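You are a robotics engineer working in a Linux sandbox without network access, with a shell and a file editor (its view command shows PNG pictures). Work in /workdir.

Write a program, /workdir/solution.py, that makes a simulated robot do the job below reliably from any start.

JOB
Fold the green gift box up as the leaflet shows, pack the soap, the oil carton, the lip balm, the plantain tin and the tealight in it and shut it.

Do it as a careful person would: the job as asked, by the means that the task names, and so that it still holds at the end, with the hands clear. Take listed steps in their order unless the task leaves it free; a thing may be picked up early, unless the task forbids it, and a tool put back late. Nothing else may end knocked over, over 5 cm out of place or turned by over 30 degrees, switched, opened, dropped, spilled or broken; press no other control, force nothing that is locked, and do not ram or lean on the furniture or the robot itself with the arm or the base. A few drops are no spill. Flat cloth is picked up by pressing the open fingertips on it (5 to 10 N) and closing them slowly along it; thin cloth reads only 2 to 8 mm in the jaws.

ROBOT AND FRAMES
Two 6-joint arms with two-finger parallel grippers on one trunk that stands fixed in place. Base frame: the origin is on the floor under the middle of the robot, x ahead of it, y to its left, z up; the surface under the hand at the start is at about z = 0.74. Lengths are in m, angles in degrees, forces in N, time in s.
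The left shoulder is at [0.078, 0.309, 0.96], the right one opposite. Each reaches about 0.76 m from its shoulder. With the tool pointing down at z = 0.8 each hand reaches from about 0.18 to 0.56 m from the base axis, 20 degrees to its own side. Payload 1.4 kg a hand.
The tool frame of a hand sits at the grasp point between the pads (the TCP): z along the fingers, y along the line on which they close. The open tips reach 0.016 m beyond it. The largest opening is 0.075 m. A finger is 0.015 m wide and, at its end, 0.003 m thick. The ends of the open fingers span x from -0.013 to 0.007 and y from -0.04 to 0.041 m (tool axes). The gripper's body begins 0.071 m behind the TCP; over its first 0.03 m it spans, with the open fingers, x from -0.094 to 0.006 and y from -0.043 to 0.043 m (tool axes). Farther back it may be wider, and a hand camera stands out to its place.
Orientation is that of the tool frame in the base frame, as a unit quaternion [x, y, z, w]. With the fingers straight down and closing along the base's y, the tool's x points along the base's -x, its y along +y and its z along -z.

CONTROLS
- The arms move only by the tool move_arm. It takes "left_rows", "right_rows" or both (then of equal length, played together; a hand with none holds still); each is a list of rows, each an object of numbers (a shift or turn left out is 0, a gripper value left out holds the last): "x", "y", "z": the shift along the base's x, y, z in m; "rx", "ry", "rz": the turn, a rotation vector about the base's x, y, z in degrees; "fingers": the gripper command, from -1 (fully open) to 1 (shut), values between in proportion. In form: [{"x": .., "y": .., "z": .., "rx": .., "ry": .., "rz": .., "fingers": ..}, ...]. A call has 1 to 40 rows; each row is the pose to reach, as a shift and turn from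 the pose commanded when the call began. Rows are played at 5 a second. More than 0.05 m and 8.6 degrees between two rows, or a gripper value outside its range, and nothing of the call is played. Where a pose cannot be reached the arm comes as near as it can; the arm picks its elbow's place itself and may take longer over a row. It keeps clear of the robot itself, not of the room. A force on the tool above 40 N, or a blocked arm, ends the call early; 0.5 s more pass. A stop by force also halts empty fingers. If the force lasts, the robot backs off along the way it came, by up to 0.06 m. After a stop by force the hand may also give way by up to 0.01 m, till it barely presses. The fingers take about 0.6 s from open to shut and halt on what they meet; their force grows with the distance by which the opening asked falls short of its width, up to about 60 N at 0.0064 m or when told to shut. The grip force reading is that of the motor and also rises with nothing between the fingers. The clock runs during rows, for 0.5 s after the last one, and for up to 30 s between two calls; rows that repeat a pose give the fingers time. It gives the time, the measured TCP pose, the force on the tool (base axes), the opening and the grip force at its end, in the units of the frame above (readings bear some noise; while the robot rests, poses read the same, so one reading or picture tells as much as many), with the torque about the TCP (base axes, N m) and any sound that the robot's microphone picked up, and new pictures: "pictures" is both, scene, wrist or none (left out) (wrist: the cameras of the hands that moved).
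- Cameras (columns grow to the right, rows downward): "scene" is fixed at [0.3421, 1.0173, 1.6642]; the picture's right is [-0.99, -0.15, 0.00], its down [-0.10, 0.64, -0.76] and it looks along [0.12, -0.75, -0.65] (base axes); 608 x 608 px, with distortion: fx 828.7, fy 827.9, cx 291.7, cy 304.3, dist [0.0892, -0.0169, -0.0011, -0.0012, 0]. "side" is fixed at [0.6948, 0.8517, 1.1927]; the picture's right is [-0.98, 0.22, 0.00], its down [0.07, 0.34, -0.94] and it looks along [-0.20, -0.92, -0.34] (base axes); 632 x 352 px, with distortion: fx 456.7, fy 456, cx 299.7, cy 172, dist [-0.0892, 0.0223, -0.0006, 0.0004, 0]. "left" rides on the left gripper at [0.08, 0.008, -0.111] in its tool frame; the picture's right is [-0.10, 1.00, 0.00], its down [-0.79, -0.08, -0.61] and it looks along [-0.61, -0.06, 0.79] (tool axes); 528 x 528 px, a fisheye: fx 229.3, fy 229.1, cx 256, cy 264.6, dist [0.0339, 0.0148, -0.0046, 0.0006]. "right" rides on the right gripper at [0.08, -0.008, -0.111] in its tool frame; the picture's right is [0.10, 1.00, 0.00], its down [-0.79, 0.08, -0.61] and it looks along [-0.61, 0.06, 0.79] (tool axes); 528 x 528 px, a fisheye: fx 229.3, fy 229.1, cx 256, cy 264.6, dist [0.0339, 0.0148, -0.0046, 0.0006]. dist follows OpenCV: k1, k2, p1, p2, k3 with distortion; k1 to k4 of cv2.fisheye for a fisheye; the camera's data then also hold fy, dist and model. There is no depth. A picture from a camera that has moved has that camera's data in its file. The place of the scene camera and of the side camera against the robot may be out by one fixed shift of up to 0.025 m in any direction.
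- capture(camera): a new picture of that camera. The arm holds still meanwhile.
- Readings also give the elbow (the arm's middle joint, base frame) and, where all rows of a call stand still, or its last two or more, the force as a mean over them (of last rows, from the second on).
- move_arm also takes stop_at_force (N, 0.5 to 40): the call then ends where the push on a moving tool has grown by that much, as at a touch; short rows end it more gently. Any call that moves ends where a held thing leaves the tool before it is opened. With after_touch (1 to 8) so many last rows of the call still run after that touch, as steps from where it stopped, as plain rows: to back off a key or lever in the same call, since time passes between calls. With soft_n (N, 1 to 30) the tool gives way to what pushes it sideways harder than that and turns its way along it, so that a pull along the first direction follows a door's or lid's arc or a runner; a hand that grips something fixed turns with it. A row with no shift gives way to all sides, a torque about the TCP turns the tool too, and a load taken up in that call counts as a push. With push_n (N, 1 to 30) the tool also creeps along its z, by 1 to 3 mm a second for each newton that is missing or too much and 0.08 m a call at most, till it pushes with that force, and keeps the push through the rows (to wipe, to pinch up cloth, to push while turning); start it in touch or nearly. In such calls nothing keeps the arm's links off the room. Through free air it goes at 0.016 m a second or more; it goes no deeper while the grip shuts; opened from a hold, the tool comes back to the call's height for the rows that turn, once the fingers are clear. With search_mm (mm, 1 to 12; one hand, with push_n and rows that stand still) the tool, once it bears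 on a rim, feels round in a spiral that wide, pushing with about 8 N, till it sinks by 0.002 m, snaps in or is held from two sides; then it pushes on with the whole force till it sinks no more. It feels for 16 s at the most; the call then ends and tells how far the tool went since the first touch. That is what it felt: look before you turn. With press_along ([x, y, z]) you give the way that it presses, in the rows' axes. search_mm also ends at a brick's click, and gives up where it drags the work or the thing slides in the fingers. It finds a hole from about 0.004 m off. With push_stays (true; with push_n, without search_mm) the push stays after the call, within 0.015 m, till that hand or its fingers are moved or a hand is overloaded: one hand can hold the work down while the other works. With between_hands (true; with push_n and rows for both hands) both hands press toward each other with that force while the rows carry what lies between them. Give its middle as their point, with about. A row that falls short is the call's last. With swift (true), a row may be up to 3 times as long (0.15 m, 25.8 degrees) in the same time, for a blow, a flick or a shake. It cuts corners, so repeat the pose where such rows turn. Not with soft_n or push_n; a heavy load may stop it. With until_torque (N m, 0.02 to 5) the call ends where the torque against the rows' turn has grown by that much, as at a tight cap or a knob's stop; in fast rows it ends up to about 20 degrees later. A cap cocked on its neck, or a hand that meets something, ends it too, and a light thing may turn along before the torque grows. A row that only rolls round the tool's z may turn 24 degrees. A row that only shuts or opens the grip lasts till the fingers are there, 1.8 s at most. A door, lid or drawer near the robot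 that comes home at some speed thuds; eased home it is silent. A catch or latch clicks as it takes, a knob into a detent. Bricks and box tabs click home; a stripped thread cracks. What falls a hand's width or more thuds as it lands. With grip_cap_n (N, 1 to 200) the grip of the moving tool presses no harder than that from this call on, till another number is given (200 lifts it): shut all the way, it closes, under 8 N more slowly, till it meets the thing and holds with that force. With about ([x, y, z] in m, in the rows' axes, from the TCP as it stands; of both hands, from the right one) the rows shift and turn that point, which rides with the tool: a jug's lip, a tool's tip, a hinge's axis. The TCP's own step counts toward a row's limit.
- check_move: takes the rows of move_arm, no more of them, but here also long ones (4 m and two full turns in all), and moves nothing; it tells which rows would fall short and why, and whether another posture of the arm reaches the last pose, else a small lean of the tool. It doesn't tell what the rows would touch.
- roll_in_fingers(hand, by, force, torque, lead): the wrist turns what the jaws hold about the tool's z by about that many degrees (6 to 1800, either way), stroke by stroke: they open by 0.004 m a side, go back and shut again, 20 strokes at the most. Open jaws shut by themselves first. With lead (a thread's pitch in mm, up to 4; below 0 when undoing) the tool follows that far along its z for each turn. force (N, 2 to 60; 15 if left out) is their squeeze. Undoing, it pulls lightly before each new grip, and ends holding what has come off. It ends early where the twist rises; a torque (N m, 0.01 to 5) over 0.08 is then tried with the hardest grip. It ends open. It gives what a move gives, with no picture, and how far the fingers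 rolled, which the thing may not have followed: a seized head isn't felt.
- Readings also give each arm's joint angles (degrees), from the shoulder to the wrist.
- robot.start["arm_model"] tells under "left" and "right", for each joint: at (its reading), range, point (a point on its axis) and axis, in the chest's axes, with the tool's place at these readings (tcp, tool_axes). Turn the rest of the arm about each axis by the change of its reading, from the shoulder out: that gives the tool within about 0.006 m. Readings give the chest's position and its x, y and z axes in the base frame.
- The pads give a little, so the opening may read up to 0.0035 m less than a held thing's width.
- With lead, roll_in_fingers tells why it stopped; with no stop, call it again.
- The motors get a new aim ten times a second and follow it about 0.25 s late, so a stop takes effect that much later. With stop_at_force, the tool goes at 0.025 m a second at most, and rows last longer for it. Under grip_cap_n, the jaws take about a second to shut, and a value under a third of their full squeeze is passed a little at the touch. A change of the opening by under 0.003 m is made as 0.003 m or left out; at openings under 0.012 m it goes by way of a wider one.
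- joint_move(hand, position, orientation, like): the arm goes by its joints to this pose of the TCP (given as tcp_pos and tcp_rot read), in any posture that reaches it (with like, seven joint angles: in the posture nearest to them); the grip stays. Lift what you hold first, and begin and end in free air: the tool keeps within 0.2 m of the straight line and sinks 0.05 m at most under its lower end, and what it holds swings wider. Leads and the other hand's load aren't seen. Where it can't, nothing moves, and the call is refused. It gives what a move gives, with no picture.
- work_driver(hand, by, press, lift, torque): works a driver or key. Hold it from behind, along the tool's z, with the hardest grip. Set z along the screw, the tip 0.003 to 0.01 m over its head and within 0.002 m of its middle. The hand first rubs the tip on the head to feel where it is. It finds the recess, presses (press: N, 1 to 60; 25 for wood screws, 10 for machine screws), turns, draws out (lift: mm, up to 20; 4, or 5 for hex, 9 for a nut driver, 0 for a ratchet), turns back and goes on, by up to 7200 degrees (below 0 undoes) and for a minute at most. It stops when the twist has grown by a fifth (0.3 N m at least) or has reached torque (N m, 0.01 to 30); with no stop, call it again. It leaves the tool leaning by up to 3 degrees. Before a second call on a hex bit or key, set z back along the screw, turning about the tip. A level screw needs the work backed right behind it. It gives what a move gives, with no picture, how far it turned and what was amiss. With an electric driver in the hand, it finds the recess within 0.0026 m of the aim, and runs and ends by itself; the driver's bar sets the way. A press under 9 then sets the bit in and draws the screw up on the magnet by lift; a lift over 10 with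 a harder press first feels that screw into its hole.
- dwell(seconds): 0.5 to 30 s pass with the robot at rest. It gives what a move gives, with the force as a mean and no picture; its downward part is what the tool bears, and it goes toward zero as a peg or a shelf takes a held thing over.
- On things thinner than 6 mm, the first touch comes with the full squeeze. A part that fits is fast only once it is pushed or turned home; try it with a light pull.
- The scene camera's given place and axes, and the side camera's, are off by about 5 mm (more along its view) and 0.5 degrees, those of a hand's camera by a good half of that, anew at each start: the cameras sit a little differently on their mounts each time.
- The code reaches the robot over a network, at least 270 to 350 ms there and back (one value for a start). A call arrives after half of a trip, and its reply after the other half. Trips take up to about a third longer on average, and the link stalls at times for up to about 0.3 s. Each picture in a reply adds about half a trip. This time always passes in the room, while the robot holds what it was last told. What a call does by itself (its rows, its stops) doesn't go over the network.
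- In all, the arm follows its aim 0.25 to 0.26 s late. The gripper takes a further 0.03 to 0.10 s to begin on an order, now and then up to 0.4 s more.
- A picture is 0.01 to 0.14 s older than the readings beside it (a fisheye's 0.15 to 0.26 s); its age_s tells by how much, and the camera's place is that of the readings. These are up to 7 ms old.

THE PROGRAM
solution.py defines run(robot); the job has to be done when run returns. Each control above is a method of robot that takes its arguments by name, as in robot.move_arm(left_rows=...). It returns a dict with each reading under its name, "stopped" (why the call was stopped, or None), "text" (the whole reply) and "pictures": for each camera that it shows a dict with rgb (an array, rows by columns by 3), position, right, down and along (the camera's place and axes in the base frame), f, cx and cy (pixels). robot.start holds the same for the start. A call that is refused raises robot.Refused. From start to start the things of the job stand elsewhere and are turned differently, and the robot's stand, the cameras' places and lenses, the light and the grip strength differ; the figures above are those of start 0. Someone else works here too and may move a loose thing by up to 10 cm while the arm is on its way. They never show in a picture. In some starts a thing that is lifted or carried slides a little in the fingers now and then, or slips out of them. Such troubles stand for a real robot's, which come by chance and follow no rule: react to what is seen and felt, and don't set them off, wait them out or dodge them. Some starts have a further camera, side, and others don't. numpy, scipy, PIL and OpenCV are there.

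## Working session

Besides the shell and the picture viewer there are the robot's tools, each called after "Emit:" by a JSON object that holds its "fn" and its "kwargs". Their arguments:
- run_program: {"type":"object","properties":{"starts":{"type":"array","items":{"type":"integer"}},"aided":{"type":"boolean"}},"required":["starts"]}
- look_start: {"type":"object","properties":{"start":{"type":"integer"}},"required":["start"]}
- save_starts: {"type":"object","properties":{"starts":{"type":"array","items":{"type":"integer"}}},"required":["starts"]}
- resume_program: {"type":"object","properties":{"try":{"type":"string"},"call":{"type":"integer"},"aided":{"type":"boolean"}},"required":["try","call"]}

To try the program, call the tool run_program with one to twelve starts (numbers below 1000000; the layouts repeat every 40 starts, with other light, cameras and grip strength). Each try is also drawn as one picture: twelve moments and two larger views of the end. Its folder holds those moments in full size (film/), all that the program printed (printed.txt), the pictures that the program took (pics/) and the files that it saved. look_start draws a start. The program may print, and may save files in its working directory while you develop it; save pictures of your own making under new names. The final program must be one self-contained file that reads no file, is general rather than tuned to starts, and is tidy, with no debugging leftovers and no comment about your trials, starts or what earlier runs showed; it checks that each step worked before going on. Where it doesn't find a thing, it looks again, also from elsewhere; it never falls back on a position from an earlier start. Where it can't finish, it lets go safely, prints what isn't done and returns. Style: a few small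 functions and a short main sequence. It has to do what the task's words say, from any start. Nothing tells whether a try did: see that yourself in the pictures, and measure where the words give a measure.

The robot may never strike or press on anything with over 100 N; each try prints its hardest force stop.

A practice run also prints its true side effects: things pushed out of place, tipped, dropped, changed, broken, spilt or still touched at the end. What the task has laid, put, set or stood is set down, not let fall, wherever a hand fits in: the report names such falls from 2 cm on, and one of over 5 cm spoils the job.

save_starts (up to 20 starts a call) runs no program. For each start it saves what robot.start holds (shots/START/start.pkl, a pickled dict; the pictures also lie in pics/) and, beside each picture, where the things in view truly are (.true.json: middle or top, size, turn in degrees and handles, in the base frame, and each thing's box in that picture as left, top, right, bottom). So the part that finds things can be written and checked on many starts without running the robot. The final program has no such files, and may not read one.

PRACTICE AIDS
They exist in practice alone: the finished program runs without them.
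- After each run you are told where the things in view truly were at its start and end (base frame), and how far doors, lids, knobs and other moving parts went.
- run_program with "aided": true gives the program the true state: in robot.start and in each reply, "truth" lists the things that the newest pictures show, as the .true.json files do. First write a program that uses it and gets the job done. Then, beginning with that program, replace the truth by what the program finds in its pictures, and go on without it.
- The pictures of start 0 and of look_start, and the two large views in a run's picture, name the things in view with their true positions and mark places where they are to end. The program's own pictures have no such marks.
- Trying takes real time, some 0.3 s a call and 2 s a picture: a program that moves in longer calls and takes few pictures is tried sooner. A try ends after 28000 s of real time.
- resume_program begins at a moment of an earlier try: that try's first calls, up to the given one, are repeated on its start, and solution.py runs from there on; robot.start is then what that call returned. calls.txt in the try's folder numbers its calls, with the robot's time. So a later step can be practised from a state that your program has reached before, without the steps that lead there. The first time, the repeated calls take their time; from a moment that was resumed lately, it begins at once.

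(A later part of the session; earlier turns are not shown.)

```bash
cd /workdir; cat lib.py
```

```text
import numpy as np, pickle, time, re
from scipy.spatial.transform import Rotation as Rot
from kin import *
np.set_printoptions(precision=4,suppress=True,linewidth=200)
HANDS=('left','right')
def rv(R): return Rot.from_matrix(R).as_rotvec(degrees=True)
def rm(v): return Rot.from_rotvec(v,degrees=True).as_matrix()
def read(r,h): return pose(r[h+'_tcp_pos'],Rot.from_quat(r[h+'_tcp_rot']).as_matrix())
def lerp(A,B,s): return pose(A[:3,3]+s*(B[:3,3]-A[:3,3]),rm(s*rv(B[:3,:3]@A[:3,:3].T))@A[:3,:3])
def dist(A,B): return np.linalg.norm(A[:3,3]-B[:3,3]),np.linalg.norm(rv(A[:3,:3]@B[:3,:3].T))
class Bot:
    def __init__(s,robot):
        s.robot=robot; s.r=robot.start; s.cmd={h:read(s.r,h) for h in HANDS}; s.log=[]; s.n=0; s.parts={}
    def dense(s,h,ways,step,turn):
        out=[]; A=s.cmd[h]
        for B in ways:
            d,a=dist(A,B); n=int(max(d/step,a/turn))+1
            out+=[lerp(A,B,k/n) for k in range(1,n+1)]; A=B
        return out
    def play(s,paths,f=None,pic='none',**kw):
        n=max(len(p) for p in paths.values()); f=f or {}
        paths={h:(p+[p[-1]]*n)[:n] for h,p in paths.items()}
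        f={h:(list(g)+[g[-1]]*n)[:n] if np.ndim(g) else [g]*n for h,g in f.items()}
        k=0
        while k<n:
            args={}
            for h,p in paths.items():
                p=p[k:k+40]; C=s.cmd[h]
                args[h+'_rows']=[dict(zip(['x','y','z','rx','ry','rz'],map(float,np.r_[T[:3,3]-C[:3,3],rv(T[:3,:3]@C[:3,:3].T)]))) for T in p]
                if h in f:
                    for r,v in zip(args[h+'_rows'],f[h][k:]): r['fingers']=float(v)
                s.cmd[h]=p[-1]
            s.note(s.robot.move_arm(**args,pictures=pic if k+40>=n else 'none',**kw))
            extra=[l for l in s.r['text'].split('\n') if not l.startswith(('left_','right_','chest','time','left joints allow','right joints allow','stops so far'))]
            if extra and not s.r['stopped']: say('NOTE',s.n,extra)
            if s.r['stopped'] and 'held thing' in s.r['stopped']:
                say('STOP',s.n,s.r['stopped'][:30]); m=re.search(r'row (\d+)',s.r['stopped']); k=max(0,min(n-1,k+(int(m.group(1))-2 if m else 39)))
                for h in paths:
                    s.cmd[h]=read(s.r,h); paths[h][k:k]=[lerp(s.cmd[h],paths[h][k],t) for t in (.15,.35,.55,.8)]
                    if h in f: f[h][k:k]=[f[h][k]]*4
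                n+=4; continue
            if s.r['stopped'] or 'out of reach' in s.r['text']:
                say('STOP',s.n,s.r['stopped']); raise Exception('stop')
            k+=40
        return s.r
    def note(s,r):
        s.r={**s.r,**r}; r=s.r; s.n+=1
        for t in r.get('truth',[]): s.parts[t['name'].replace('green gift box','').strip() or 'box']=t
        s.log.append(dict(r,n=s.n,cmd={h:c.copy() for h,c in s.cmd.items()},pictures={k:{a:b for a,b in v.items() if a!='rgb'} for k,v in r['pictures'].items()}))
    def go(s,h,*ways,f=None,pic='none',step=0.035,turn=7,hold=1,**kw):
        p=s.dense(h,ways,step,turn)
        return s.play({h:p+[p[-1]]*hold},None if f is None else {h:f},pic,**kw)
    def cap(s,c):
        r=s.robot.capture(camera=c); s.note(r); return r['pictures'][c]
    def save(s): pickle.dump(s.log,open('log.pkl','wb'))
from box import *
import cam
BAND=np.array([0.45,1.3,0.9,0.65,0.55,0.7])
TIP=0.016
_log=[]
def say(*a):
    open('log.txt','a').write(' '.join(str(x) for x in a)+'\n')
class Arm(Bot):
    def __init__(s,robot):
        super().__init__(robot)
        s.delta={h:np.zeros(6) for h in HANDS}; s.ff={h:np.zeros(6) for h in HANDS}; s.goal={h:s.cmd[h] for h in HANDS}
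        s.mount={h:np.zeros(3) for h in HANDS}; s.ang={}; s.B=np.eye(4); s.truth(s.r)
    def truth(s,r):
        pts=[]
        for t in r.get('truth',[]):
            n=t['name'].replace('green gift box','').strip()
            if n in TRUE and 'now' in t: s.ang[TRUE[n]]=t['now']
            if n=='': s.box=t; s.B=pose([*t['centre'][:2],TABLE],Rz(t['yaw']-180))
    def note(s,r): super().note(r); s.truth(r)
    def q(s,h): return ik(h,read(s.r,h))[0]
    def now(s,h): return fk(h,s.q(h)+s.delta[h])
    def look(s,h,c=None):
        c=c or s.cap(h); Tr=read(s.r,h); M=np.linalg.inv(Tr)@camT(c)@s.mount[h]; q=s.q(h)
        f=lambda x:stack(np.linalg.inv(fk(h,q+x)@M)@s.B,s.ang)
        first=not s.delta[h].any()
        x,cov,n,m=fit([(c,f)],s.delta[h],np.eye(6)*(9 if first else .5),(25,20,12,7,4,3,2) if first else (10,6,4,3,2))
        s.delta[h]=x; say('look',h,x.round(1),n,m); cv2.imwrite(f'look{s.n:03d}_{h}.png',draw(c,f(x)))
    def plan(s,h,ways,step=0.03,turn=6,comp=1):
        out=[]; A=s.goal[h]; qp=ik(h,A)[0]; worst=99
        for Bn in ways:
            d,a=dist(A,Bn); n=int(max(d/step,a/turn))+1
            for k in range(1,n+1):
                q,m=ik(h,lerp(A,Bn,k/n)); worst=min(worst,m); dq=q-qp; qp=q
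                s.ff[h]=np.clip(s.ff[h]+dq*6,-BAND,BAND)*comp
                out.append(fk(h,q-s.delta[h]+s.ff[h]))
            A=Bn
        if worst<3: say('margin',h,worst)
        s.goal[h]=A
        return s.dense(h,out,0.048,8.3)
    def move(s,h,*ways,f=None,pic='none',step=0.03,turn=6,hold=1,**kw):
        p=s.plan(h,ways,step,turn)
        s.play({h:p+[p[-1]]*hold},None if f is None else {h:f},pic,**kw)
        if pic=='wrist': s.look(h,s.r['pictures'][h])
    def settle(s,h,n=3,tol=0.0012):
        for _ in range(n):
            e=ik(h,s.goal[h])[0]-s.delta[h]-s.q(h); err=(s.now(h)@[0,0,TIP,1]-s.goal[h]@[0,0,TIP,1])[:3]
            qc=ik(h,s.cmd[h])[0]; say(' settle',h,(err*1e3).round(1))
            if np.linalg.norm(err)<tol: break
            lead=qc-s.q(h); new=np.where(abs(e)>0.08,e+np.sign(e)*np.maximum(BAND*.9,lead*np.sign(e)),lead)
            s.ff[h]=np.clip(new-e,-BAND,BAND); s.go(h,fk(h,s.q(h)+new),hold=1)
    def at(s,p,R,tip=(0,0,TIP)):
        return s.B@pose(np.array(p)-R@tip,R)
    def tip(s,h,tip=(0,0,TIP)): return ((np.linalg.inv(s.B)@s.now(h)@[*tip,1])[:3]*1e3).round(1)
    def tell(s,h,tag='',tip=(0,0,TIP)):
        say(s.n,tag,h[0],'tip',s.tip(h,tip),'F',np.round(s.r[h+'_ft_force'],1),'w',s.r[h+'_width'],'box',s.box['centre'],s.box['yaw'],s.box['tilt'],{k:v for k,v in s.ang.items() if abs(v)>0.5})
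K=np.radians([80,80,80,30,10,10.])
FLEX=np.zeros(6)
def Way(T,w,N=0,tip=(0,0,TIP)):
    F=np.array([0,0,-N]) if np.ndim(N)==0 else np.array(N,float)
    return T,w,np.r_[F,np.cross(T[:3,:3]@tip,F)]
def run_ways(s,h,*ways,pic='none',step=0.03,turn=6,hold=1,comp=1,**kw):
    A,wa,La=s.goal[h],s.w[h],s.load[h]; rows=[];fs=[]; worst=99; C=s.cmd[h]
    aim=lambda q,L:q-s.delta[h]+(jac(h,q).T@L)*(1/K+FLEX)
    qp=ik(h,A)[0]
    for Bn,wb,Lb in ways:
        d,a=dist(A,Bn); n=int(max(d/step,a/turn,np.linalg.norm((Lb-La)[:3])/4,abs(wb-wa)/0.03))+1
        for k in range(1,n+1):
            t=k/n; q,m=ik(h,lerp(A,Bn,t)); worst=min(worst,m)
            s.ff[h]=np.clip(s.ff[h]+(q-qp)*6,-BAND,BAND)*comp; qp=q
            T=fk(h,aim(q,La+t*(Lb-La))+s.ff[h]); d,a=dist(C,T); m=int(max(d/0.048,a/8.3))+1
            rows+=[lerp(C,T,j/m) for j in range(1,m+1)]; fs+=[np.clip(1-(wa+t*(wb-wa))/0.0375,-1,1)]*m; C=T
        A,wa,La=Bn,wb,Lb
    if worst<3: say('margin',h,worst)
    s.goal[h],s.w[h],s.load[h]=A,wa,La
    s.play({h:rows+[rows[-1]]*hold},{h:fs},pic,**kw)
Arm.run=run_ways
def true_cam(s,h,c):
    Tr=read(s.r,h); M=np.linalg.inv(Tr)@camT(c)@s.mount[h]; T0=s.now(h)
    g=lambda x:T0@pose(x[:3]*1e-3,rm(x[3:]))
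    x,cov,n,m=fit([(c,lambda x:stack(np.linalg.inv(g(x)@M)@s.B,s.ang))],np.zeros(6),np.diag([100,100,100,4,4,4.]),(14,10,6,4,3,2))
    return g(x),n
Arm.true_cam=true_cam
import copy, glob
KEEP=('w','load','cmd','delta','ff','goal','mount','ang','B','n','box')
def _snap(fn):
    def g(s,*a,**k):
        out=fn(s,*a,**k); s.snaps[s.n]=(s.r['time'],s.r['left_tcp_pos'],s.r['right_tcp_pos'],copy.deepcopy({k:getattr(s,k) for k in KEEP})); return out
    return g
for _n in ('run','move','settle','look','cap','go'): setattr(Arm,_n,_snap(getattr(Arm,_n)))
def start(robot,exp):
    b=Arm(robot); b.snaps={}; b.w={h:0.075 for h in HANDS}; b.load={h:np.zeros(6) for h in HANDS}; 
    if robot.start['time']==0:
        import finger
        for h in HANDS:
            c=robot.start['pictures'][h]; M=np.linalg.inv(read(robot.start,h))@camT(c); b.mount[h]=np.linalg.inv(M)@finger.mount(c,M,robot.start[h+'_width'])[0]
    if robot.start['time']>0:
        for f in sorted(glob.glob('/workdir/runs/*/snaps.pkl'))[::-1]:
            S=pickle.load(open(f,'rb')); hit=[v for v in S.values() if v[0]==robot.start['time'] and np.allclose(v[1],robot.start['left_tcp_pos'],atol=3e-4) and np.allclose(v[2],robot.start['right_tcp_pos'],atol=3e-4)]
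            if hit: b.__dict__.update(hit[-1][3]); say('resumed',f,b.n); break
        else: raise Exception('no snapshot')
    try: exp(b)
    except Exception:
        import traceback; say(traceback.format_exc()[-500:])
    finally: b.save(); pickle.dump(b.snaps,open('snaps.pkl','wb'))
```

```bash
cd /workdir; cat kin.py box.py plan.py work.py
```

```text
import numpy as np
from scipy.spatial.transform import Rotation as Rot
SH={'left':np.array([0.06,0.3,0.96]),'right':np.array([0.06,-0.3,0.96])}
D=np.diag([-1.,1,-1])
LO=np.array([-148,-88,2,-88,2,-118.]); HI=np.array([173,118,175,88,178,118.])
def Rx(a): a=np.radians(a); c,s=np.cos(a),np.sin(a); return np.array([[1,0,0],[0,c,-s],[0,s,c]])
def Ry(a): a=np.radians(a); c,s=np.cos(a),np.sin(a); return np.array([[c,0,s],[0,1,0],[-s,0,c]])
def Rz(a): a=np.radians(a); c,s=np.cos(a),np.sin(a); return np.array([[c,-s,0],[s,c,0],[0,0,1]])
def pose(p,R=np.eye(3)):
    T=np.eye(4); T[:3,:3]=R; T[:3,3]=p; return T
def frames(h,q):
    g=1 if h=='right' else -1
    R1=Rz(g*q[0]); p2=SH[h]+R1@[0.02,0,0]
    R2=R1@Ry(q[1]); p3=p2+R2@[0,0,0.264]
    R3=R2@Ry(q[2]-90); p4=p3+R3@[0.245,0,0.06]
    R4=R3@Ry(q[3]-90); w=p4+R4@[0,0,-0.074]
    R5=R4@Rx(-g*(q[4]-90)); R6=R5@Rz(-g*q[5])@D
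    return [pose(SH[h],R1),pose(p2,R2),pose(p3,R3),pose(p4,R4),pose(w,R5),pose(w+R6@[0.044,0,0.1663],R6)]
def fk(h,q): return frames(h,q)[-1]
def ik(h,T):
    """joint angles and the margin (deg) to the nearest limit; negative if unreachable"""
    g=1 if h=='right' else -1
    R=T[:3,:3]; w=T[:3,3]-R@[0.044,0,0.1663]-SH[h]
    a=np.degrees(np.arctan2(w[1],w[0])); M=Rz(-a)@R@D
    b=np.degrees(np.arcsin(np.clip(-M[1,2],-1,1))); p=np.degrees(np.arctan2(M[0,2],M[2,2])); c=np.degrees(np.arctan2(M[1,0],M[1,1]))
    r=np.hypot(w[0],w[1])-0.02+0.074*np.sin(np.radians(p)); z=w[2]+0.074*np.cos(np.radians(p))
    L1,L2=0.264,np.hypot(0.245,0.06); d=np.hypot(r,z)
    ce=(d*d-L1*L1-L2*L2)/(2*L1*L2); e=np.arccos(np.clip(ce,-1,1))
    q2=np.degrees(np.arctan2(r,z)-np.arctan2(L2*np.sin(e),L1+L2*np.cos(e))); q3=np.degrees(e+np.arctan2(0.06,0.245))
    q=np.array([g*a,q2,q3,p+180-q2-q3,90-g*b,-g*c])
    m=min((q-LO).min(),(HI-q).min(),(L1+L2-d)*1000)
    return q,m
def q6(q7): return np.delete(np.array(q7,float),2)
if __name__=='__main__':
    import pickle
    np.set_printoptions(precision=4,suppress=True)
    for h,q,p,r in [('left',[-0.8,43.4,0,95.6,45.2,11.2,-4.5],[0.4177,0.1422,0.9],[0.002,0.773,-0.635,0.001]),('right',[41.8,51.9,0,66.2,19.4,120.2,29.3],[0.5491,0.0507,0.8661],[-0.004,0.905,0.006,0.426])]:
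        print(fk(h,q6(q))[:3,3],p,ik(h,pose(p,Rot.from_quat(r).as_matrix())),q)
def jac(h,q,tip=(0,0,0)):
    F=frames(h,q); g=1 if h=='right' else -1; p=(F[-1]@[*tip,1])[:3]
    ax=[g*F[0][:3,2],F[1][:3,1],F[2][:3,1],F[3][:3,1],-g*F[4][:3,0],-g*F[4][:3,2]]; at=[F[0],F[1],F[2],F[3],F[4],F[4]]
    return np.array([np.r_[np.cross(a,p-T[:3,3]),a] for a,T in zip(ax,at)]).T
import numpy as np, cv2
from scipy.ndimage import map_coordinates
from kin import *
from cam import camT, proj, proj_c
CARD=0.0028; TABLE=0.74
def _both(half): return half+[(-u,v) for u,v in half[::-1]]
# name: parent, point on crease, crease axis, outline (mm in the flat blank)
PANELS={'floor':(None,(0,0),(1,0),_both([(101.5,66.5),(101.5,-66.5)])),
 'front':('floor',(0,66.5),(1,0),_both([(100.3,115.5),(100.3,66.5)])),
 'top':('front',(0,115.5),(1,0),_both([(97.5,122.4),(97.5,115.5)])),
 'inner':('top',(0,122.4),(1,0),_both([(37,169.5),(38,172.5),(71,172.5),(72,169.5),(94.6,169.5),(97.5,122.4)])),
 'back':('floor',(0,-66.5),(-1,0),_both([(100.3,-66.5),(100.3,-115.7)])),
 'lid':('back',(0,-115.7),(-1,0),_both([(97,-115.7),(97,-238.6)])),
 'flap':('lid',(0,-238.6),(-1,0),_both([(90.5,-238.6),(79.8,-276)]))}
for g,n in ((1,'+'),(-1,'-')):
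    m=lambda pts:[(g*u,v) for u,v in pts][::g]
    PANELS['side'+n]=('floor',(g*101.5,0),(0,-g),m([(101.5,63.2),(149.1,63.2),(149.1,-63.2),(101.5,-63.2)]))
    PANELS['fear'+n]=('side'+n,(0,63.2),(1,0),m([(103,123.3),(137.7,123.3),(147.3,103),(147.4,63.2),(103,63.2)]))
    PANELS['bear'+n]=('side'+n,(0,-63.2),(-1,0),m([(103,-63.2),(147.4,-63.2),(147.3,-97),(138,-117.1),(103,-117.1)]))
    PANELS['wing'+n]=('lid',(g*97,0),(0,-g),m([(97,-119.8),(110.6,-125.8),(120.8,-136.4),(130.4,-151.7),(136.9,-167),(136.9,-213),(97,-229)]))
NAMES=list(PANELS)
TRUE={'front wall':'front','wall top':'top','inner wall':'inner','back wall':'back','lid':'lid','lid flap':'flap'}
for s,n in (('left','+'),('right','-')): TRUE.update({s+' side':'side'+n,s+' front ear':'fear'+n,s+' back ear':'bear'+n,s+' lid wing':'wing'+n})
def panel_poses(ang):
    out={'floor':np.eye(4)}
    for n,(par,p,a,_) in PANELS.items():
        if par:
            t=ang.get(n,0.); R=Rx(t*a[0]) if a[0] else Ry(t*a[1]); c=np.array([p[0]/1e3,p[1]/1e3,CARD/2])
            out[n]=out[par]@pose(c-R@c,R)
    return out
def _samples(step=4.):
    P,N,I=[],[],[]
    for k,(_,_,_,poly) in enumerate(PANELS.values()):
        poly=np.array(poly,float)
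        for a,b in zip(poly,np.roll(poly,-1,0)):
            l=np.linalg.norm(b-a); m=int(l/step) if l>8 else 0
            for s in (np.arange(m)+.5)/max(m,1): P.append([*(a+s*(b-a))/1e3,0]); N.append([(a-b)[1]/l,(b-a)[0]/l,0]); I.append(k)
    return np.array(P),np.array(N),np.array(I)
EP,EN,EI=_samples()
def place(Ts,I,P): return np.einsum('nij,nj->ni',Ts[I,:3,:3],P)+Ts[I,:3,3]
def stack(C,ang):
    pp=panel_poses(ang); return C@np.array([pp[n] for n in NAMES])
def hidden(Ts,X,skip=None):
    """points X (camera frame) that some panel hides; panels in Ts are given in the camera frame"""
    out=np.zeros(len(X),bool)
    for k,n in enumerate(NAMES):
        Ti=np.linalg.inv(Ts[k]); o=Ti[:3,3]; d=X@Ti[:3,:3].T
        t=(CARD/2-o[2])/np.where(abs(d[:,2])<1e-9,1e-9,d[:,2]); q=(o[:2]+t[:,None]*d[:,:2])*1e3
        poly=cv2.convexHull(np.float32(PANELS[n][3]),clockwise=False)[:,0]; e=np.roll(poly,-1,0)-poly
        ins=((e[:,0]*(q[:,None,1]-poly[:,1])-e[:,1]*(q[:,None,0]-poly[:,0]))>=0).all(1)&(t>0)&(t<1)
        out|=ins if skip is None else ins&(skip!=k)
    return out
def rim(c,Ts,outline=True):
    """model edge points on the silhouette: panel coords, panel index, pixel, outward normal"""
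    X=place(Ts,EI,EP); up=Ts[EI,:3,2]; Nw=np.einsum('nij,nj->ni',Ts[EI,:3,:3],EN)
    top=((X*Nw).sum(1)*(X*up).sum(1))<0
    P=EP+top[:,None]*[0,0,CARD]; X=place(Ts,EI,P); uv=proj_c(c,X)
    tn=proj_c(c,X+np.cross(up,Nw)*1e-4)-uv; n=np.c_[tn[:,1],-tn[:,0]]; n/=np.linalg.norm(n,axis=1)[:,None]+1e-12
    side=np.cross(np.cross(up,Nw),X); side/=np.linalg.norm(side,axis=1)[:,None]
    side*=np.sign((side*(Nw+np.where(top,1,-1)[:,None]*up)).sum(1))[:,None]
    n*=np.sign(((proj_c(c,X+side*1e-4)-uv)*n).sum(1))[:,None]
    h,w=c['rgb'].shape[:2]; r=np.linalg.norm(X,axis=1)
    ok=(uv>5).all(1)&(uv[:,0]<w-5)&(uv[:,1]<h-5)&(X[:,2]>0.42*r)
    off=side*(3.5*r/c['f'])[:,None]
    ok&=~hidden(Ts,(X+off)*9)&~hidden(Ts,(X+off*.4)*9) if outline else ~hidden(Ts,X*.985,EI)
    return P[ok],EI[ok],uv[ok],n[ok]
def prep(c):
    if 'green' not in c:
        f=cv2.GaussianBlur(c['rgb'].astype(np.float32),(0,0),0.7)
        c['green']=(f[...,1]-f[...,0])/(f[...,1]+f[...,0]+20); c['value']=f.max(-1)
    return c
def edges(c,uv,n,R):
    s=np.arange(-R-2.5,R+2.6,.5); Q=uv[:,None]+s[None,:,None]*n[:,None]
    G,V=(map_coordinates(c[k],[Q[...,1],Q[...,0]],order=1) for k in ('green','value'))
    cr=(G[:,4:-6]>0.02)&(G[:,5:-5]<=0.02)&(G[:,10:]<-0.05)&(G[:,:-10]>0.08)&(V[:,10:]>45)
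    k=np.argmin(np.where(cr,abs(s[4:-6]),999),1); i=np.arange(len(k)); ok=cr[i,k]; k=k+4
    return ok,uv+(s[k]+.5*(G[i,k]-0.02)/(G[i,k]-G[i,k+1]+1e-9))[:,None]*n
def fit(views,x0,cov,radii=(20,12,7,4,3,2)):
    """views: (picture, function from the parameters to the panels' poses in its camera frame)"""
    x=x0.copy(); W=np.linalg.inv(cov); sd=np.sqrt(np.diag(cov))
    for R in radii:
        obs=[]
        for c,f in views:
            P,I,uv,n=rim(prep(c),f(x)); ok,E=edges(c,uv,n,R); obs.append((c,f,P[ok],I[ok],E[ok],n[ok],len(ok)))
        res=lambda x:np.concatenate([((proj_c(c,place(f(x),I,P))-E)*n).sum(1) for c,f,P,I,E,n,_ in obs])
        r=res(x); J=np.array([(res(x+np.eye(len(x))[k]*sd[k]*1e-3)-r)/(sd[k]*1e-3) for k in range(len(x))]).T
        dx=np.zeros(len(x)); sc=max(R/4,.5)
        for _ in range(5):
            w=1/(1+((r+J@dx)/sc)**2)/(3*sc)**2; H=J.T@(J*w[:,None])+W
            dx=-np.linalg.solve(H,J.T@(w*r)+W@(x-x0))
        x=x+dx
    r=res(x)
    return x,np.linalg.inv(H),int((abs(r)<1).sum()),sum(o[-1] for o in obs)
def draw(c,Ts,scale=1):
    im=cv2.resize(c['rgb'][:,:,::-1],None,fx=scale,fy=scale,interpolation=cv2.INTER_CUBIC)
    for o,col in ((False,(255,0,255)),(True,(0,0,255))):
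        for p in rim(c,Ts,o)[2]: cv2.circle(im,tuple(np.round(((p+.5)*scale-.5)*8).astype(int).tolist()),6,col,-1,cv2.LINE_AA,3)
    return im
from lib import *
import itertools
OTHER={'left':'right','right':'left'}
def sind(a): return np.sin(np.radians(a))
def cosd(a): return np.cos(np.radians(a))
def hand_points(w):
    """corners of the fingers' bases, the body and the camera, in the tool frame"""
    return np.array([[x,g*(w*500+26),-55] for g in (1,-1) for x in (6,-88)]+[[x,y,-71] for x in (-94,6) for y in (-43,43)]+[[100,0,-100]])/1e3
BALLS=[(1,(0,0,.13),.045),(2,(.03,0,.04),.05),(2,(.11,0,.06),.04),(2,(.18,0,.06),.04),(3,(0,0,0),.065),(3,(0,0,-.037),.065),(4,(0,0,0),.065),
       (5,(-.044,0,-.11),.035),(5,(-.07,.025,-.07),.025),(5,(-.07,-.025,-.07),.025),(5,(-.015,.025,-.07),.025),(5,(-.015,-.025,-.07),.025),(5,(.03,0,-.12),.015),(5,(.08,0,-.115),.025)]
def balls(h,q,w):
    F=frames(h,q); B=BALLS+[(5,(x,g*(w/2+t),z),t) for g in (1,-1) for x,z,t in ((-.003,.008,.006),(-.012,-.018,.012),(-.012,-.045,.016),(-.06,-.045,.016))]
    return np.array([[*(F[k][:3,:3]@p+F[k][:3,3]),r] for k,p,r in B])
def apart(A,B): return (np.linalg.norm(A[:,None,:3]-B[:,:3],axis=2)-A[:,3:]-B[:,3]).min()*1e3
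def room(h,T,w):
    """the least margin of a pose (degrees to a joint's end, mm to the table or the trunk), and the arm's shape"""
    q,m=ik(h,T)
    if m<0: return m,None
    P=hand_points(w)@T[:3,:3].T+T[:3,3]; S=balls(h,q,w); hi=S[4:][S[4:,2]>0.83]
    return min(m*2,(P[:,2].min()-TABLE-0.005)*1e3,(hi[:,0]-hi[:,3]-0.145).min()*1e3),S
def sweep(h,ways):
    m,Ss=99,[]
    for T,w,_ in ways:
        r,S=room(h,T,w); m=min(m,r)
        if S is None: return m,None
        Ss.append(S)
    return m,np.vstack(Ss)
def toward(h,p,tilt,turn=0,roll=0):
    """tool rotation that points down and, by tilt, away from the arm's shoulder"""
    a=np.degrees(np.arctan2(*(np.array(p[:2])-SH[h][:2])[::-1]))
    return Rz(a+turn)@Ry(-tilt)@Rz(roll)@D
def tip_way(p,R,w,F=0,tip=(-0.002,0,TIP)): return Way(pose(p-R@tip,R),w,F,tip)
def holds(h,B,spots):
    out=[]
    for s,tilt,turn,roll in itertools.product(spots,(15,30,42),(-35,0,35),(-60,0,60)):
        p=(B@[*s,CARD,1])[:3]; R=toward(h,p,tilt,turn,roll); m,S=sweep(h,[tip_way(p,R,0)])
        if m>5: out.append((m,S,(s,R),tilt*.05+abs(roll)*.02+abs(turn)*.02))
    return out
def pair(B,works,spots,enough=25):
    """works: (hand, key poses, cost, label). Gives the best of them with a place for the other hand to hold"""
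    best=(-999,); H={}; W=[]
    for h,ways,cost,label in works:
        m,S=sweep(h,ways)
        if m>0: W.append((min(m,enough)-cost,m,S,h,cost,label))
    for top,m,S,h,cost,label in sorted(W,key=lambda x:-x[0]):
        if top<=best[0]: break
        if h not in H: H[h]=holds(OTHER[h],B,spots)
        for mh,Sh,hold,ch in H[h]:
            g=apart(S,Sh); s=min(m,mh,g,enough)-cost-ch
            if s>best[0]: best=(s,h,label,hold,(round(m),round(mh),round(g)))
    return best
def frame(head,cs,beta,phi): return Rz(head)@Ry(-phi)@Rx(beta)@Rz(90*cs)@D
def pusher(B,mid,head,cs,beta,gamma=5):
    out=Rz(head)@[1,0,0]
    def A(x,z,w,N=0,H=0,g=gamma):
        R=frame(head,cs,beta,-g); tip=R.T@(Rz(head)@Ry(g)@[w/2,0,0])+[-0.002,0,TIP]
        return tip_way((B@[*(np.array([*mid,z])+out*x),1])[:3],B[:3,:3]@R,w,B[:3,:3]@(-H*out-[0,0,N]),tip)
    return A
def fold_works(B,mid,head,L,span):
    for h,cs,beta,o in itertools.product(HANDS,(1,-1),range(-40,41,10),(-span,0,span)):
        if beta*cs>-25:
            m=np.array(mid)+(Rz(head)@[0,o,0])[:2]; A=pusher(B,m,head,cs,beta)
            yield h,[A(L+.01,0,.075),A(L+.01,.04,.075),A(-.03,.012,.035)],abs(beta)*.1+abs(o)*60,(m,cs,beta)
FLOOR=[(u,v) for u in (-.04,0,.04) for v in (-.05,.05)]
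if __name__=='__main__':
    import sys,time; sys.path.insert(0,'/tmp')
    from lay import L as LAY
    for s,T in enumerate(LAY):
        b=T['green gift box']; B=pose([*b['centre'][:2],.74],Rz(b['yaw']-180)); t=time.time(); o=[]
        for mid,head,L,span,spots in (((-.1015,0),180,.0476,.04,FLOOR),((.1015,0),0,.0476,.04,FLOOR),((0,-.2386),-90,.0374,.06,[(u,-.135) for u in (-.07,0,.07)])):
            r=pair(B,fold_works(B,mid,head,L,span),spots)
            o.append('%4d'%r[0]+(' %s%+d b%3d %-15s'%(r[1][0],*r[2][1:],str(r[4]).replace(' ','')) if len(r)>1 else ' '*25))
        print('%2d %.2f %5.2f %3d'%(s,*b['centre'][:2],b['yaw']%360-180),*o,'%.1f'%(time.time()-t))
from plan import *
import os
START=int(os.getcwd().split('start')[-1]) if 'start' in os.getcwd() else 0
def tips(b,h):
    w=b.r[h+'_width']; return [b.tip(h,(-0.002,g*w/2,TIP)) for g in (1,-1)]
def tell(b,h,tag):
    A,C=tips(b,h); say(b.n,'t%d'%b.r['time'],tag,h[0],A,C if b.r[h+'_width']>.004 else '','F',np.round(b.r[h+'_ft_force']),b.box['centre'][:2],b.box['yaw'],b.box['tilt'],' '.join('%s=%d'%(k,round(v)) for k,v in b.ang.items() if abs(v)>0.7))
def see(b,h): b.look(h,b.r['pictures'][h])
def home(h):
    g=1 if h=='left' else -1
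    return pose([0.28,g*0.45,0.96],Rz(g*30)@D)
def lowest(T,w): return (np.r_[hand_points(w),[[0,w/2,TIP],[0,-w/2,TIP]]]@T[2,:3]+T[2,3]).min()-TABLE
def raised(T,w,safe): return pose([0,0,max(0,safe-lowest(T,w))])@T
def route(h,A,Z,w,safe):
    """poses from A to Z by the joints, lifted over the box"""
    qa,qz=(ik(h,raised(T,w,safe))[0] for T in (A,Z)); n=int(abs(qa-qz).max()/5)+2
    return [raised(fk(h,qa+t*(qz-qa)),w,safe) for t in np.linspace(0,1,n)]+[Z]
def travel(b,h,way,safe=0.07,**kw):
    w=max(way[1],b.w[h]); P=route(h,b.goal[h],way[0],w,safe); o=OTHER[h]
    S=balls(o,ik(o,b.goal[o])[0],b.w[o]); g=min(apart(balls(h,ik(h,T)[0],w),S) for T in P)
    if g<8: say('travel gap',h,round(g))
    b.run(h,Way(P[0],b.w[h]),*[Way(T,way[1]) for T in P[1:]],step=0.045,turn=8,**kw)
def park(b,h,safe=.07): travel(b,h,Way(home(h),0.075),safe,hold=0)
def hold(b,h,spot,N=15,safe=.07,w=0):
    s,R=spot; p=(b.B@[*s,CARD,1])[:3]; A=lambda z,N=0:tip_way(p+[0,0,z],R,w,N)
    travel(b,h,A(safe),safe,hold=2,pic='wrist'); see(b,h)
    b.run(h,A(.03),A(.02),A(.012),A(.007),A(.003),A(0),A(0,2),A(0,5),A(0,9),A(0,N),hold=0); tell(b,h,'hold')
def release(b,h,safe=.07):
    T,w=b.goal[h],b.w[h]
    b.run(h,*[Way(pose([0,0,z])@T,w) for z in (0,.005,.012,.025,safe)],hold=0)
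def flip(b,h,label,head,L,top=160,H=8,safe=.07,dbg=False):
    mid,cs,beta=label; B=b.B.copy(); A=pusher(B,mid,head,cs,beta); W=.06
    travel(b,h,A(L+.01,.035,W),safe,hold=2,pic='wrist'); see(b,h); A=pusher(b.B.copy(),mid,head,cs,beta)
    b.run(h,A(L+.008,.008,W),step=.008,hold=0); b.settle(h,2)
    b.run(h,A(L+.008,.004,W),A(L+.008,0,W),A(L+.008,0,W,3),A(L+.008,0,W,6),*[A(x,0,W,6) for x in (L+.005,L+.002)],A(L,0,W,6,1),A(L,0,W,6,H/2),A(L,0,W,6,H),A(L,0,W,3,H),hold=1); tell(b,h,'edge')
    def arc(th):
        under=np.interp(th,[35,90],[0,.017]); f=np.interp(th,[25,50],[1,0])
        if th<=90: return A(L*cosd(th)+.0014*sind(th),L*sind(th)-under,W,-1.5*f*min(1,th/6),H*f)
        r=L-.017; return A(r*cosd(th)+.0014*sind(th),r*sind(th)+.0014*(1-cosd(th)),np.interp(th,[90,120],[W,.035]))
    ths=[0,2,4,6,9,12,16,20,25,30,35,40,45,52,60,70,80,90,*np.linspace(100,top,7)]
    for part in ([ths[:6],ths[6:10],ths[10:14],ths[14:]] if dbg else [ths]):
        b.run(h,*map(arc,part),hold=1); tell(b,h,'arc%d'%part[-1])
    b.run(h,*map(arc,np.linspace(top,90,6)),A(.012,L-.012,.04),A(.015,L+.02,.04),hold=2,pic='wrist'); tell(b,h,'up')
def fold(b,mid,head,L,span,spots,top=160,**kw):
    r=pair(b.B,fold_works(b.B,mid,head,L,span),spots); _,h,label,spot,m=r; say('plan',h,label,spot[0],m)
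    o=OTHER[h]; park(b,h); hold(b,o,spot,22); flip(b,h,label,head,L,top,**kw); park(b,h); release(b,o); park(b,o)
def anchor(B,mid,head,cs,beta):
    """ways with the inner fingertip d inside the crease, the tool leaning inward about it by phi"""
    out=Rz(head)@[1,0,0]
    def A(d,phi,w,N=0,z=CARD,shut=False):
        R=frame(head,cs,beta,phi); tip=R.T@(Rz(head)@Ry(-phi)@[-w/2-.0012,0,0])+[-0.002,0,TIP]
        T,_,F=tip_way((B@[*(np.array([*mid,z])-out*(d+.0012)),1])[:3],B[:3,:3]@R,w,N,tip)
        return T,0 if shut else w,F
    return A
CREASES={'side-':((-.1015,0),180,.0476,.04),'side+':((.1015,0),0,.0476,.04),'wing-':((-.097,-.19),180,.04,.008),'wing+':((.097,-.19),0,.04,.008),
 'flap':((0,-.2386),-90,.0374,.06),'inner':((0,.1224),90,.0471,.02)}
def best_stroke(B,name,lean=45):
    mid,head,L,span=CREASES[name]; best=(-999,)
    for h,cs,beta,o in itertools.product(HANDS,(1,-1),range(-40,41,10),(-span,0,span)):
        if beta*cs>-25:
            m=np.array(mid)+(Rz(head)@[0,o,0])[:2]; A=anchor(B,m,head,cs,beta)
            r=sweep(h,[A(.012,-4,.07),A(.012,-4,.07,z=.05),A(.012,lean,.06),A(.03,lean,.02)])[0]; s=min(r,35)-abs(beta)*.15-abs(o)*60
            if s>best[0]: best=(s,h,m,cs,beta,r)
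    return best
def standing(B,ang,skip=()):
    """points on the edges of the panels that are off the table, as small balls"""
    P=place(stack(B,ang),EI,EP); ok=(P[:,2]>TABLE+.008)&~np.isin(EI,[NAMES.index(n) for n in skip])
    return np.r_[np.c_[P[ok][::2],np.full(ok.sum(),.002)[::2]],[[9,9,9,0]]]
def best_stroke(B,ang,name,lean=45):
    mid,head,L,span=CREASES[name]; best=(-999,); O=standing(B,ang,[name,'fear'+name[-1],'bear'+name[-1]] if 'side' in name else [name])
    for h,cs,beta,o in itertools.product(HANDS,(1,-1),range(-40,41,10),(-span,-span/2,0,span/2,span) if span>.03 else (-span,0,span)):
        if beta*cs>-25:
            m=np.array(mid)+(Rz(head)@[0,o,0])[:2]; A=anchor(B,m,head,cs,beta)
            r,S=sweep(h,[A(.012,-4,.07),A(.012,-4,.07,z=.05),A(.012,lean,.06),A(.04,35,.02)])
            if r>0: r=min(r,apart(S,O)+15)
            s=min(r,35)-abs(beta)*.15-abs(o)*60
            if s>best[0]: best=(s,h,m,cs,beta,r)
    return best
def gap_at(d,L,phi,top):
    """opening at which the outer fingertip has folded the panel to top, or the panel's edge is near the inner finger"""
    while -L*cosd(top)>d+(L*sind(top)-.0014)*np.tan(np.radians(phi))-.001: top-=1
    return (d*sind(top)+.0014)/sind(top-phi),top
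def crease(b,name,rest=85,top=160,cap=8,d0=.018,N=14,lean=45):
    _,head,L,_=CREASES[name]; _,h,mid,cs,beta,r=best_stroke(b.B,b.ang,name,lean); say('plan',name,h,mid,cs,beta,round(r))
    if r<3: return
    if b.goal[OTHER[h]][2,3]<.93: park(b,OTHER[h])
    travel(b,h,anchor(b.B,mid,head,cs,beta)(.015,0,.07,z=.04),hold=2,pic='wrist')
    for k in range(6):
        see(b,h); th=b.ang[name]; tell(b,h,' rest')
        if th>=rest: return
        A=anchor(b.B.copy(),mid,head,cs,beta); run=L*cosd(th); d=min(.068-run,L+.002,d0 if th<10 else 1); w=min(d+run+(.007 if th<35 else .012),.075); p0=-4 if th<10 else 0
        b.run(h,A(d,p0,w,z=max(.03,L*sind(th)+.015)),A(d,p0,w,z=.011),step=.012,hold=0,grip_cap_n=200); b.settle(h,1)
        down=[A(d,p0,w,z=.007),A(d,p0,w),*[A(d,p0,w,n) for n in (2,4,7,10,N)]]
        if th<35:
            b.run(h,*down,A(d,p0,w-.0031,N),A(d,p0,w-.0062,N),hold=0); b.w[h]=0
            b.run(h,A(d,p0,d+run,N,shut=True),hold=1,grip_cap_n=cap); tell(b,h,' shut w%.1f g%.1f'%(b.r[h+'_width']*1e3,b.r[h+'_gripper_force']))
            b.run(h,*[A(d,p,d+run,N,shut=True) for p in np.linspace(p0,lean,8)[1:]],turn=8,hold=1); phi=lean; b.w[h]=b.r[h+'_width']
        else:
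            phi=35; w1=(d+.002)/cosd(phi); w2,t=gap_at(d,L,phi,top)
            b.run(h,*down,*[A(d,phi*s,w+(w1-w)*s,N) for s in np.linspace(0,1,8)[1:]],*[A(d,phi,x,N) for x in np.linspace(w1,w2,8)[1:]],hold=2)
        tell(b,h,' lean w%.1f g%.1f'%(b.r[h+'_width']*1e3,b.r[h+'_gripper_force']))
        b.run(h,A(d,phi,.075,N),A(d,phi*.5,.075,N*.7),A(d,10,.075,0),A(d,5,.075,z=.012),A(d,0,.075,z=L+.02),turn=8,hold=2,pic='wrist',grip_cap_n=200)
```

```bash
cd /workdir; grep -n "^def " steps.py; sed -n '/^def guide/,/^def /p' steps.py | head -60; tail -50 steps.py
```

```text
3:def resync(b,h):
11:def grip(B,mid,head,cs,beta):
18:def first_lift(b,h,A,L,d=.006,N=17,No=13,lean=45):
26:def squash(b,h,A,L,th,top,N=18,lean=45):
36:def crease(b,name,rest=85,top=165,lean=45):
50:def best_stroke(B,ang,name,lean=45):
60:def finger(B,head,cs,beta):
66:def holds(h,B,spots,O):
72:def pair(B,works,spots,O,enough=25):
85:def ear_ways(B,name,cs,beta,phi,z=.025,r=.03):
92:def ear(b,name):
100:def roll_ways(B,cs,beta,u=0):
104:def front(b):
112:def pinch(B,panel,point,head,cs):
119:def ear_ways(B,name,cs,ta,tb,e0=0):
123:def ear_plan(B,ang,name):
128:def ear(b,name):
136:def raise_ways(B,cs,tau,u):
139:def roll_ways(B,cs,beta,u=0):
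143:def front_plans(B,ang):
148:def front_up(b):
156:def front_roll(b):
163:def ear_ways(B,name,cs,ta,tb,e0=0,top=105):
167:def nip_ways(B,name,cs,beta,phi,z=.03,r=.034):
172:def ear_plan(B,ang,name):
180:def ear(b,name):
191:def shift(b,goal,name='side-'):
202:def ear_ways(B,name,cs,tau,e0,top=150,r=.036,z=.028):
206:def ear_plan(B,ang,name):
211:def ear(b,name):
219:def raise_ways(B,cs,tau,u):
224:def front_up(b):
233:def roll_way(B,cs,beta,u=0):
241:def roll_way(B,cs,beta,u=0):
249:def guide(b,h,ways,tag=None,gain=.7,most=.03,**kw):
258:def raise_ways(B,cs,tau,u,t0=85):
261:def roll_way(B,cs,beta,u=0):
271:def roll_keys(B,*label):
273:def front_plans(B,ang):
278:def front_up(b):
286:def front_roll(b):
295:def roll_way(B,cs,beta,u=0):
303:def roll_keys(B,*label):
305:def front_roll(b):
314:def squash(b,h,A,L,th,top,N=18,lean=45):
328:def crease(b,name,rest=85,top=165,lean=45):
344:def ear_ways(B,name,cs,tau,e0,now=0,side=84,top=150,r=.036,z=.028):
349:def ear(b,name):
356:def raise_ways(B,cs,tau,u,t0=0):
361:def front_up(b):
369:def roll_way(B,cs,beta,u=0):
377:def press_plan(B,h,S,us):
383:def squash(b,h,A,L,th,top,N=19,lean=45,cap=10):
396:def raise_ways(B,cs,tau,u,t0=90,lean=15):
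399:def roll_way(B,cs,beta,u=0):
409:def roll_keys(B,*label):
411:def front_plans(B,ang):
416:def front_up(b):
423:def front_roll(b):
432:def roll_way(B,cs,beta,u=0):
442:def front_roll(b,h='left',label=(-1,0,0)):
def guide(b,h,ways,tag=None,gain=.7,most=.03,**kw):
    """goes through the ways one by one and makes up for the lag of the fingertips"""
    off=np.zeros(3)
    for k,(T,w,L) in enumerate(ways):
        b.run(h,(pose(off)@T,w,L),step=.01,hold=1,**kw); e=((T-b.now(h))@[0,0,TIP,1])[:3]
        off=off+gain*e; off*=min(1,most/np.linalg.norm(off))
        if tag: tell(b,h,'%s%d e%s o%s g%.0f'%(tag,k,e*1e3,off*1e3,b.r[h+'_gripper_force']))
    return off
CREASES['top']=((0,.1155),90,.054,.02)
def raise_ways(B,cs,tau,u,t0=85):
        d=np.subtract(P,Q); return A((u,P[0]/1e3,P[1]/1e3),-np.degrees(np.arctan2(d[1],-d[0])),np.hypot(*d)/1e3,-1,(0,*F))
    def push(f,w=74,up=0,out=0):
        Q=np.array([66.5+38*cosd(f)+1.5+out,1.4+38*sind(f)+up]); return two(Q+w*np.array([-cosd(27),sind(27)]),Q)
    def at(a,N,r=32,back=0,vo=68):
        n=np.array([cosd(a),sind(a)]); P=np.array([59.6,50.4])+r*np.array([-sind(a),cosd(a)])+(1.4+back)*n
        return two(P,(vo,min(39,P[1])),(0,-N*n[1]))
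    return push,at
def roll_keys(B,*label):
    push,at=roll_way(B,*label); return [push(35,up=70,out=15),push(35,out=10),push(90),at(90,0),at(120,0),at(180,0)]
def front_plans(B,ang):
    works=[(h,[W[0][0],W[0][1],W[1][3],W[1][-1],W[2][-1]],abs(tau)*.2+abs(u)*100+(15-lean)*.3,(cs,tau,u,ang['top']+ang['inner'],lean)) for h,cs,tau,u,lean in itertools.product(HANDS,(1,-1),range(-40,41,10),(-.04,0,.04),(0,15)) for W in [raise_ways(B,cs,tau,u,90,lean)]]
    spots=[(u,v) for u in (-.05,0,.05) for v in (-.03,-.055)]; one=pair(B,works,spots,standing(B,ang))
    works=[(h,roll_keys(B,cs,beta,u),abs(beta)*.2+abs(u)*100,(cs,beta,u)) for h,cs,beta,u in itertools.product(HANDS,(1,-1),range(-40,41,10),(-.03,0,.03)) if beta*cs>-25]
    return one,pair(B,works,spots,standing(B,ang))
def front_up(b):
    _,h,label,spot,m=front_plans(b.B,b.ang)[0]; say('plan front',h,label,spot[0],m); o=OTHER[h]
    hold(b,o,spot,16,safe=.08)
    travel(b,h,raise_ways(b.B,*label)[0][0],.07,hold=2,pic='wrist'); see(b,h); grab,turn,up=raise_ways(b.B.copy(),*label)
    b.run(h,*grab[1:],step=.012,hold=2,grip_cap_n=15); tell(b,h,'pinch w%.1f'%(b.r[h+'_width']*1e3))
    b.run(h,*turn,step=.012,hold=7,pic='scene'); tell(b,h,' turn'); b.run(h,*up,step=.012,hold=0,grip_cap_n=200); tell(b,h,' rest')
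    park(b,h,.12); release(b,o,.08); park(b,o,.08)
def front_roll(b):
    _,h,label,spot,m=front_plans(b.B,b.ang)[1]; say('plan roll',h,label,spot[0],m); o=OTHER[h]
    hold(b,o,spot,18,safe=.08); f0=b.ang['front']
    travel(b,h,roll_keys(b.B,*label)[0],.09,hold=2,pic='wrist'); see(b,h); push,A=roll_way(b.B.copy(),*label)
    b.run(h,push(f0,out=14,up=20),push(f0,out=10),step=.012,hold=0)
    guide(b,h,[push(f0+8),push(55),push(70),push(80),push(90),A(75,0)]+[A(a,N) for a,N in ((90,2),(105,5),(120,7),(135,7),(150,6),(165,3),(180,0))],'a',grip_cap_n=25)
    b.run(h,A(180,0,vo=58.3),hold=3,grip_cap_n=40,pic='both'); tell(b,h,'sq g%.1f'%b.r[h+'_gripper_force'])
    b.run(h,A(180,0,back=10,vo=78),hold=2,grip_cap_n=200); tell(b,h,'open'); release(b,h,.08)
    park(b,h,.1); release(b,o,.08); park(b,o,.08); b.cap('scene'); tell(b,h,'end')
def roll_way(B,cs,beta,u=0):
    A=finger(B,90,cs,beta)
    def at(t,i,Fn=0,Ft=0,r=16,back=0,vo=None,f=90,up=0,phi=None):
        a=t+i+f-90; t+=f-90; n=np.array([cosd(a),sind(a)]); d=np.array([-sind(a),cosd(a)])
        p=np.array([66.5+49*cosd(f)-6.9*sind(t),1.4+49*sind(f)+6.9*cosd(t)+up])+r*d+(1.4+back)*n
        phi=np.interp(a,[0,60,120,170],[-25,-20,-15,0]) if phi is None else phi
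        w=(vo-p[0])/cosd(phi) if vo else 22
        F=-Fn*n+Ft*d; F[0]=0 if Fn>5 else min(F[0],0)
        return A((u,p[0]/1e3,p[1]/1e3),phi,w/1e3,-1,(0,*F))
    return at
def front_roll(b,h='left',label=(-1,0,0)):
    o=OTHER[h]; A=roll_way(b.B,*label); works=[(h,[A(15,25),A(30,55),A(90,90)],0,0)]
    _,_,_,spot,m=pair(b.B,works,[(u,v) for u in (-.05,0,.05) for v in (-.04,-.055)],standing(b.B,b.ang)); say(spot[0],m)
    hold(b,o,spot,18,safe=.08); f,t,i=(b.ang[k] for k in ('front','top','inner'))
    travel(b,h,A(t,i,back=25,f=f,up=35),.11,hold=2,pic='wrist'); see(b,h); A=roll_way(b.B.copy(),*label)
    b.run(h,A(t,i,back=10,f=f),step=.01,hold=0); b.settle(h,1)
    guide(b,h,[A(t,i,0,f=f),A(t+2,i+2,1,f=70),A(t+5,i+8,3,f=83,vo=80),A(25,45,8,f=85,vo=79),A(32,55,12,f=85,vo=78),A(45,58,13,1,f=86,vo=77),A(60,58,13,2,f=87,vo=74),A(75,58,13,3,f=88,vo=71),A(90,58,13,4,vo=68),A(90,74,13,4,vo=66),A(90,90,13,4,vo=66)],'a',most=.02,grip_cap_n=30)
    b.run(h,A(90,90,0,6,vo=60),hold=3,grip_cap_n=40,pic='both'); tell(b,h,'sq w%.1f g%.1f'%(b.r[h+'_width']*1e3,b.r[h+'_gripper_force']))
    b.run(h,A(90,90,back=10,vo=78),hold=2,grip_cap_n=200); tell(b,h,'open'); release(b,h,.08)
    park(b,h,.1); release(b,o,.08); park(b,o,.08); b.cap('scene'); tell(b,h,'end')
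```

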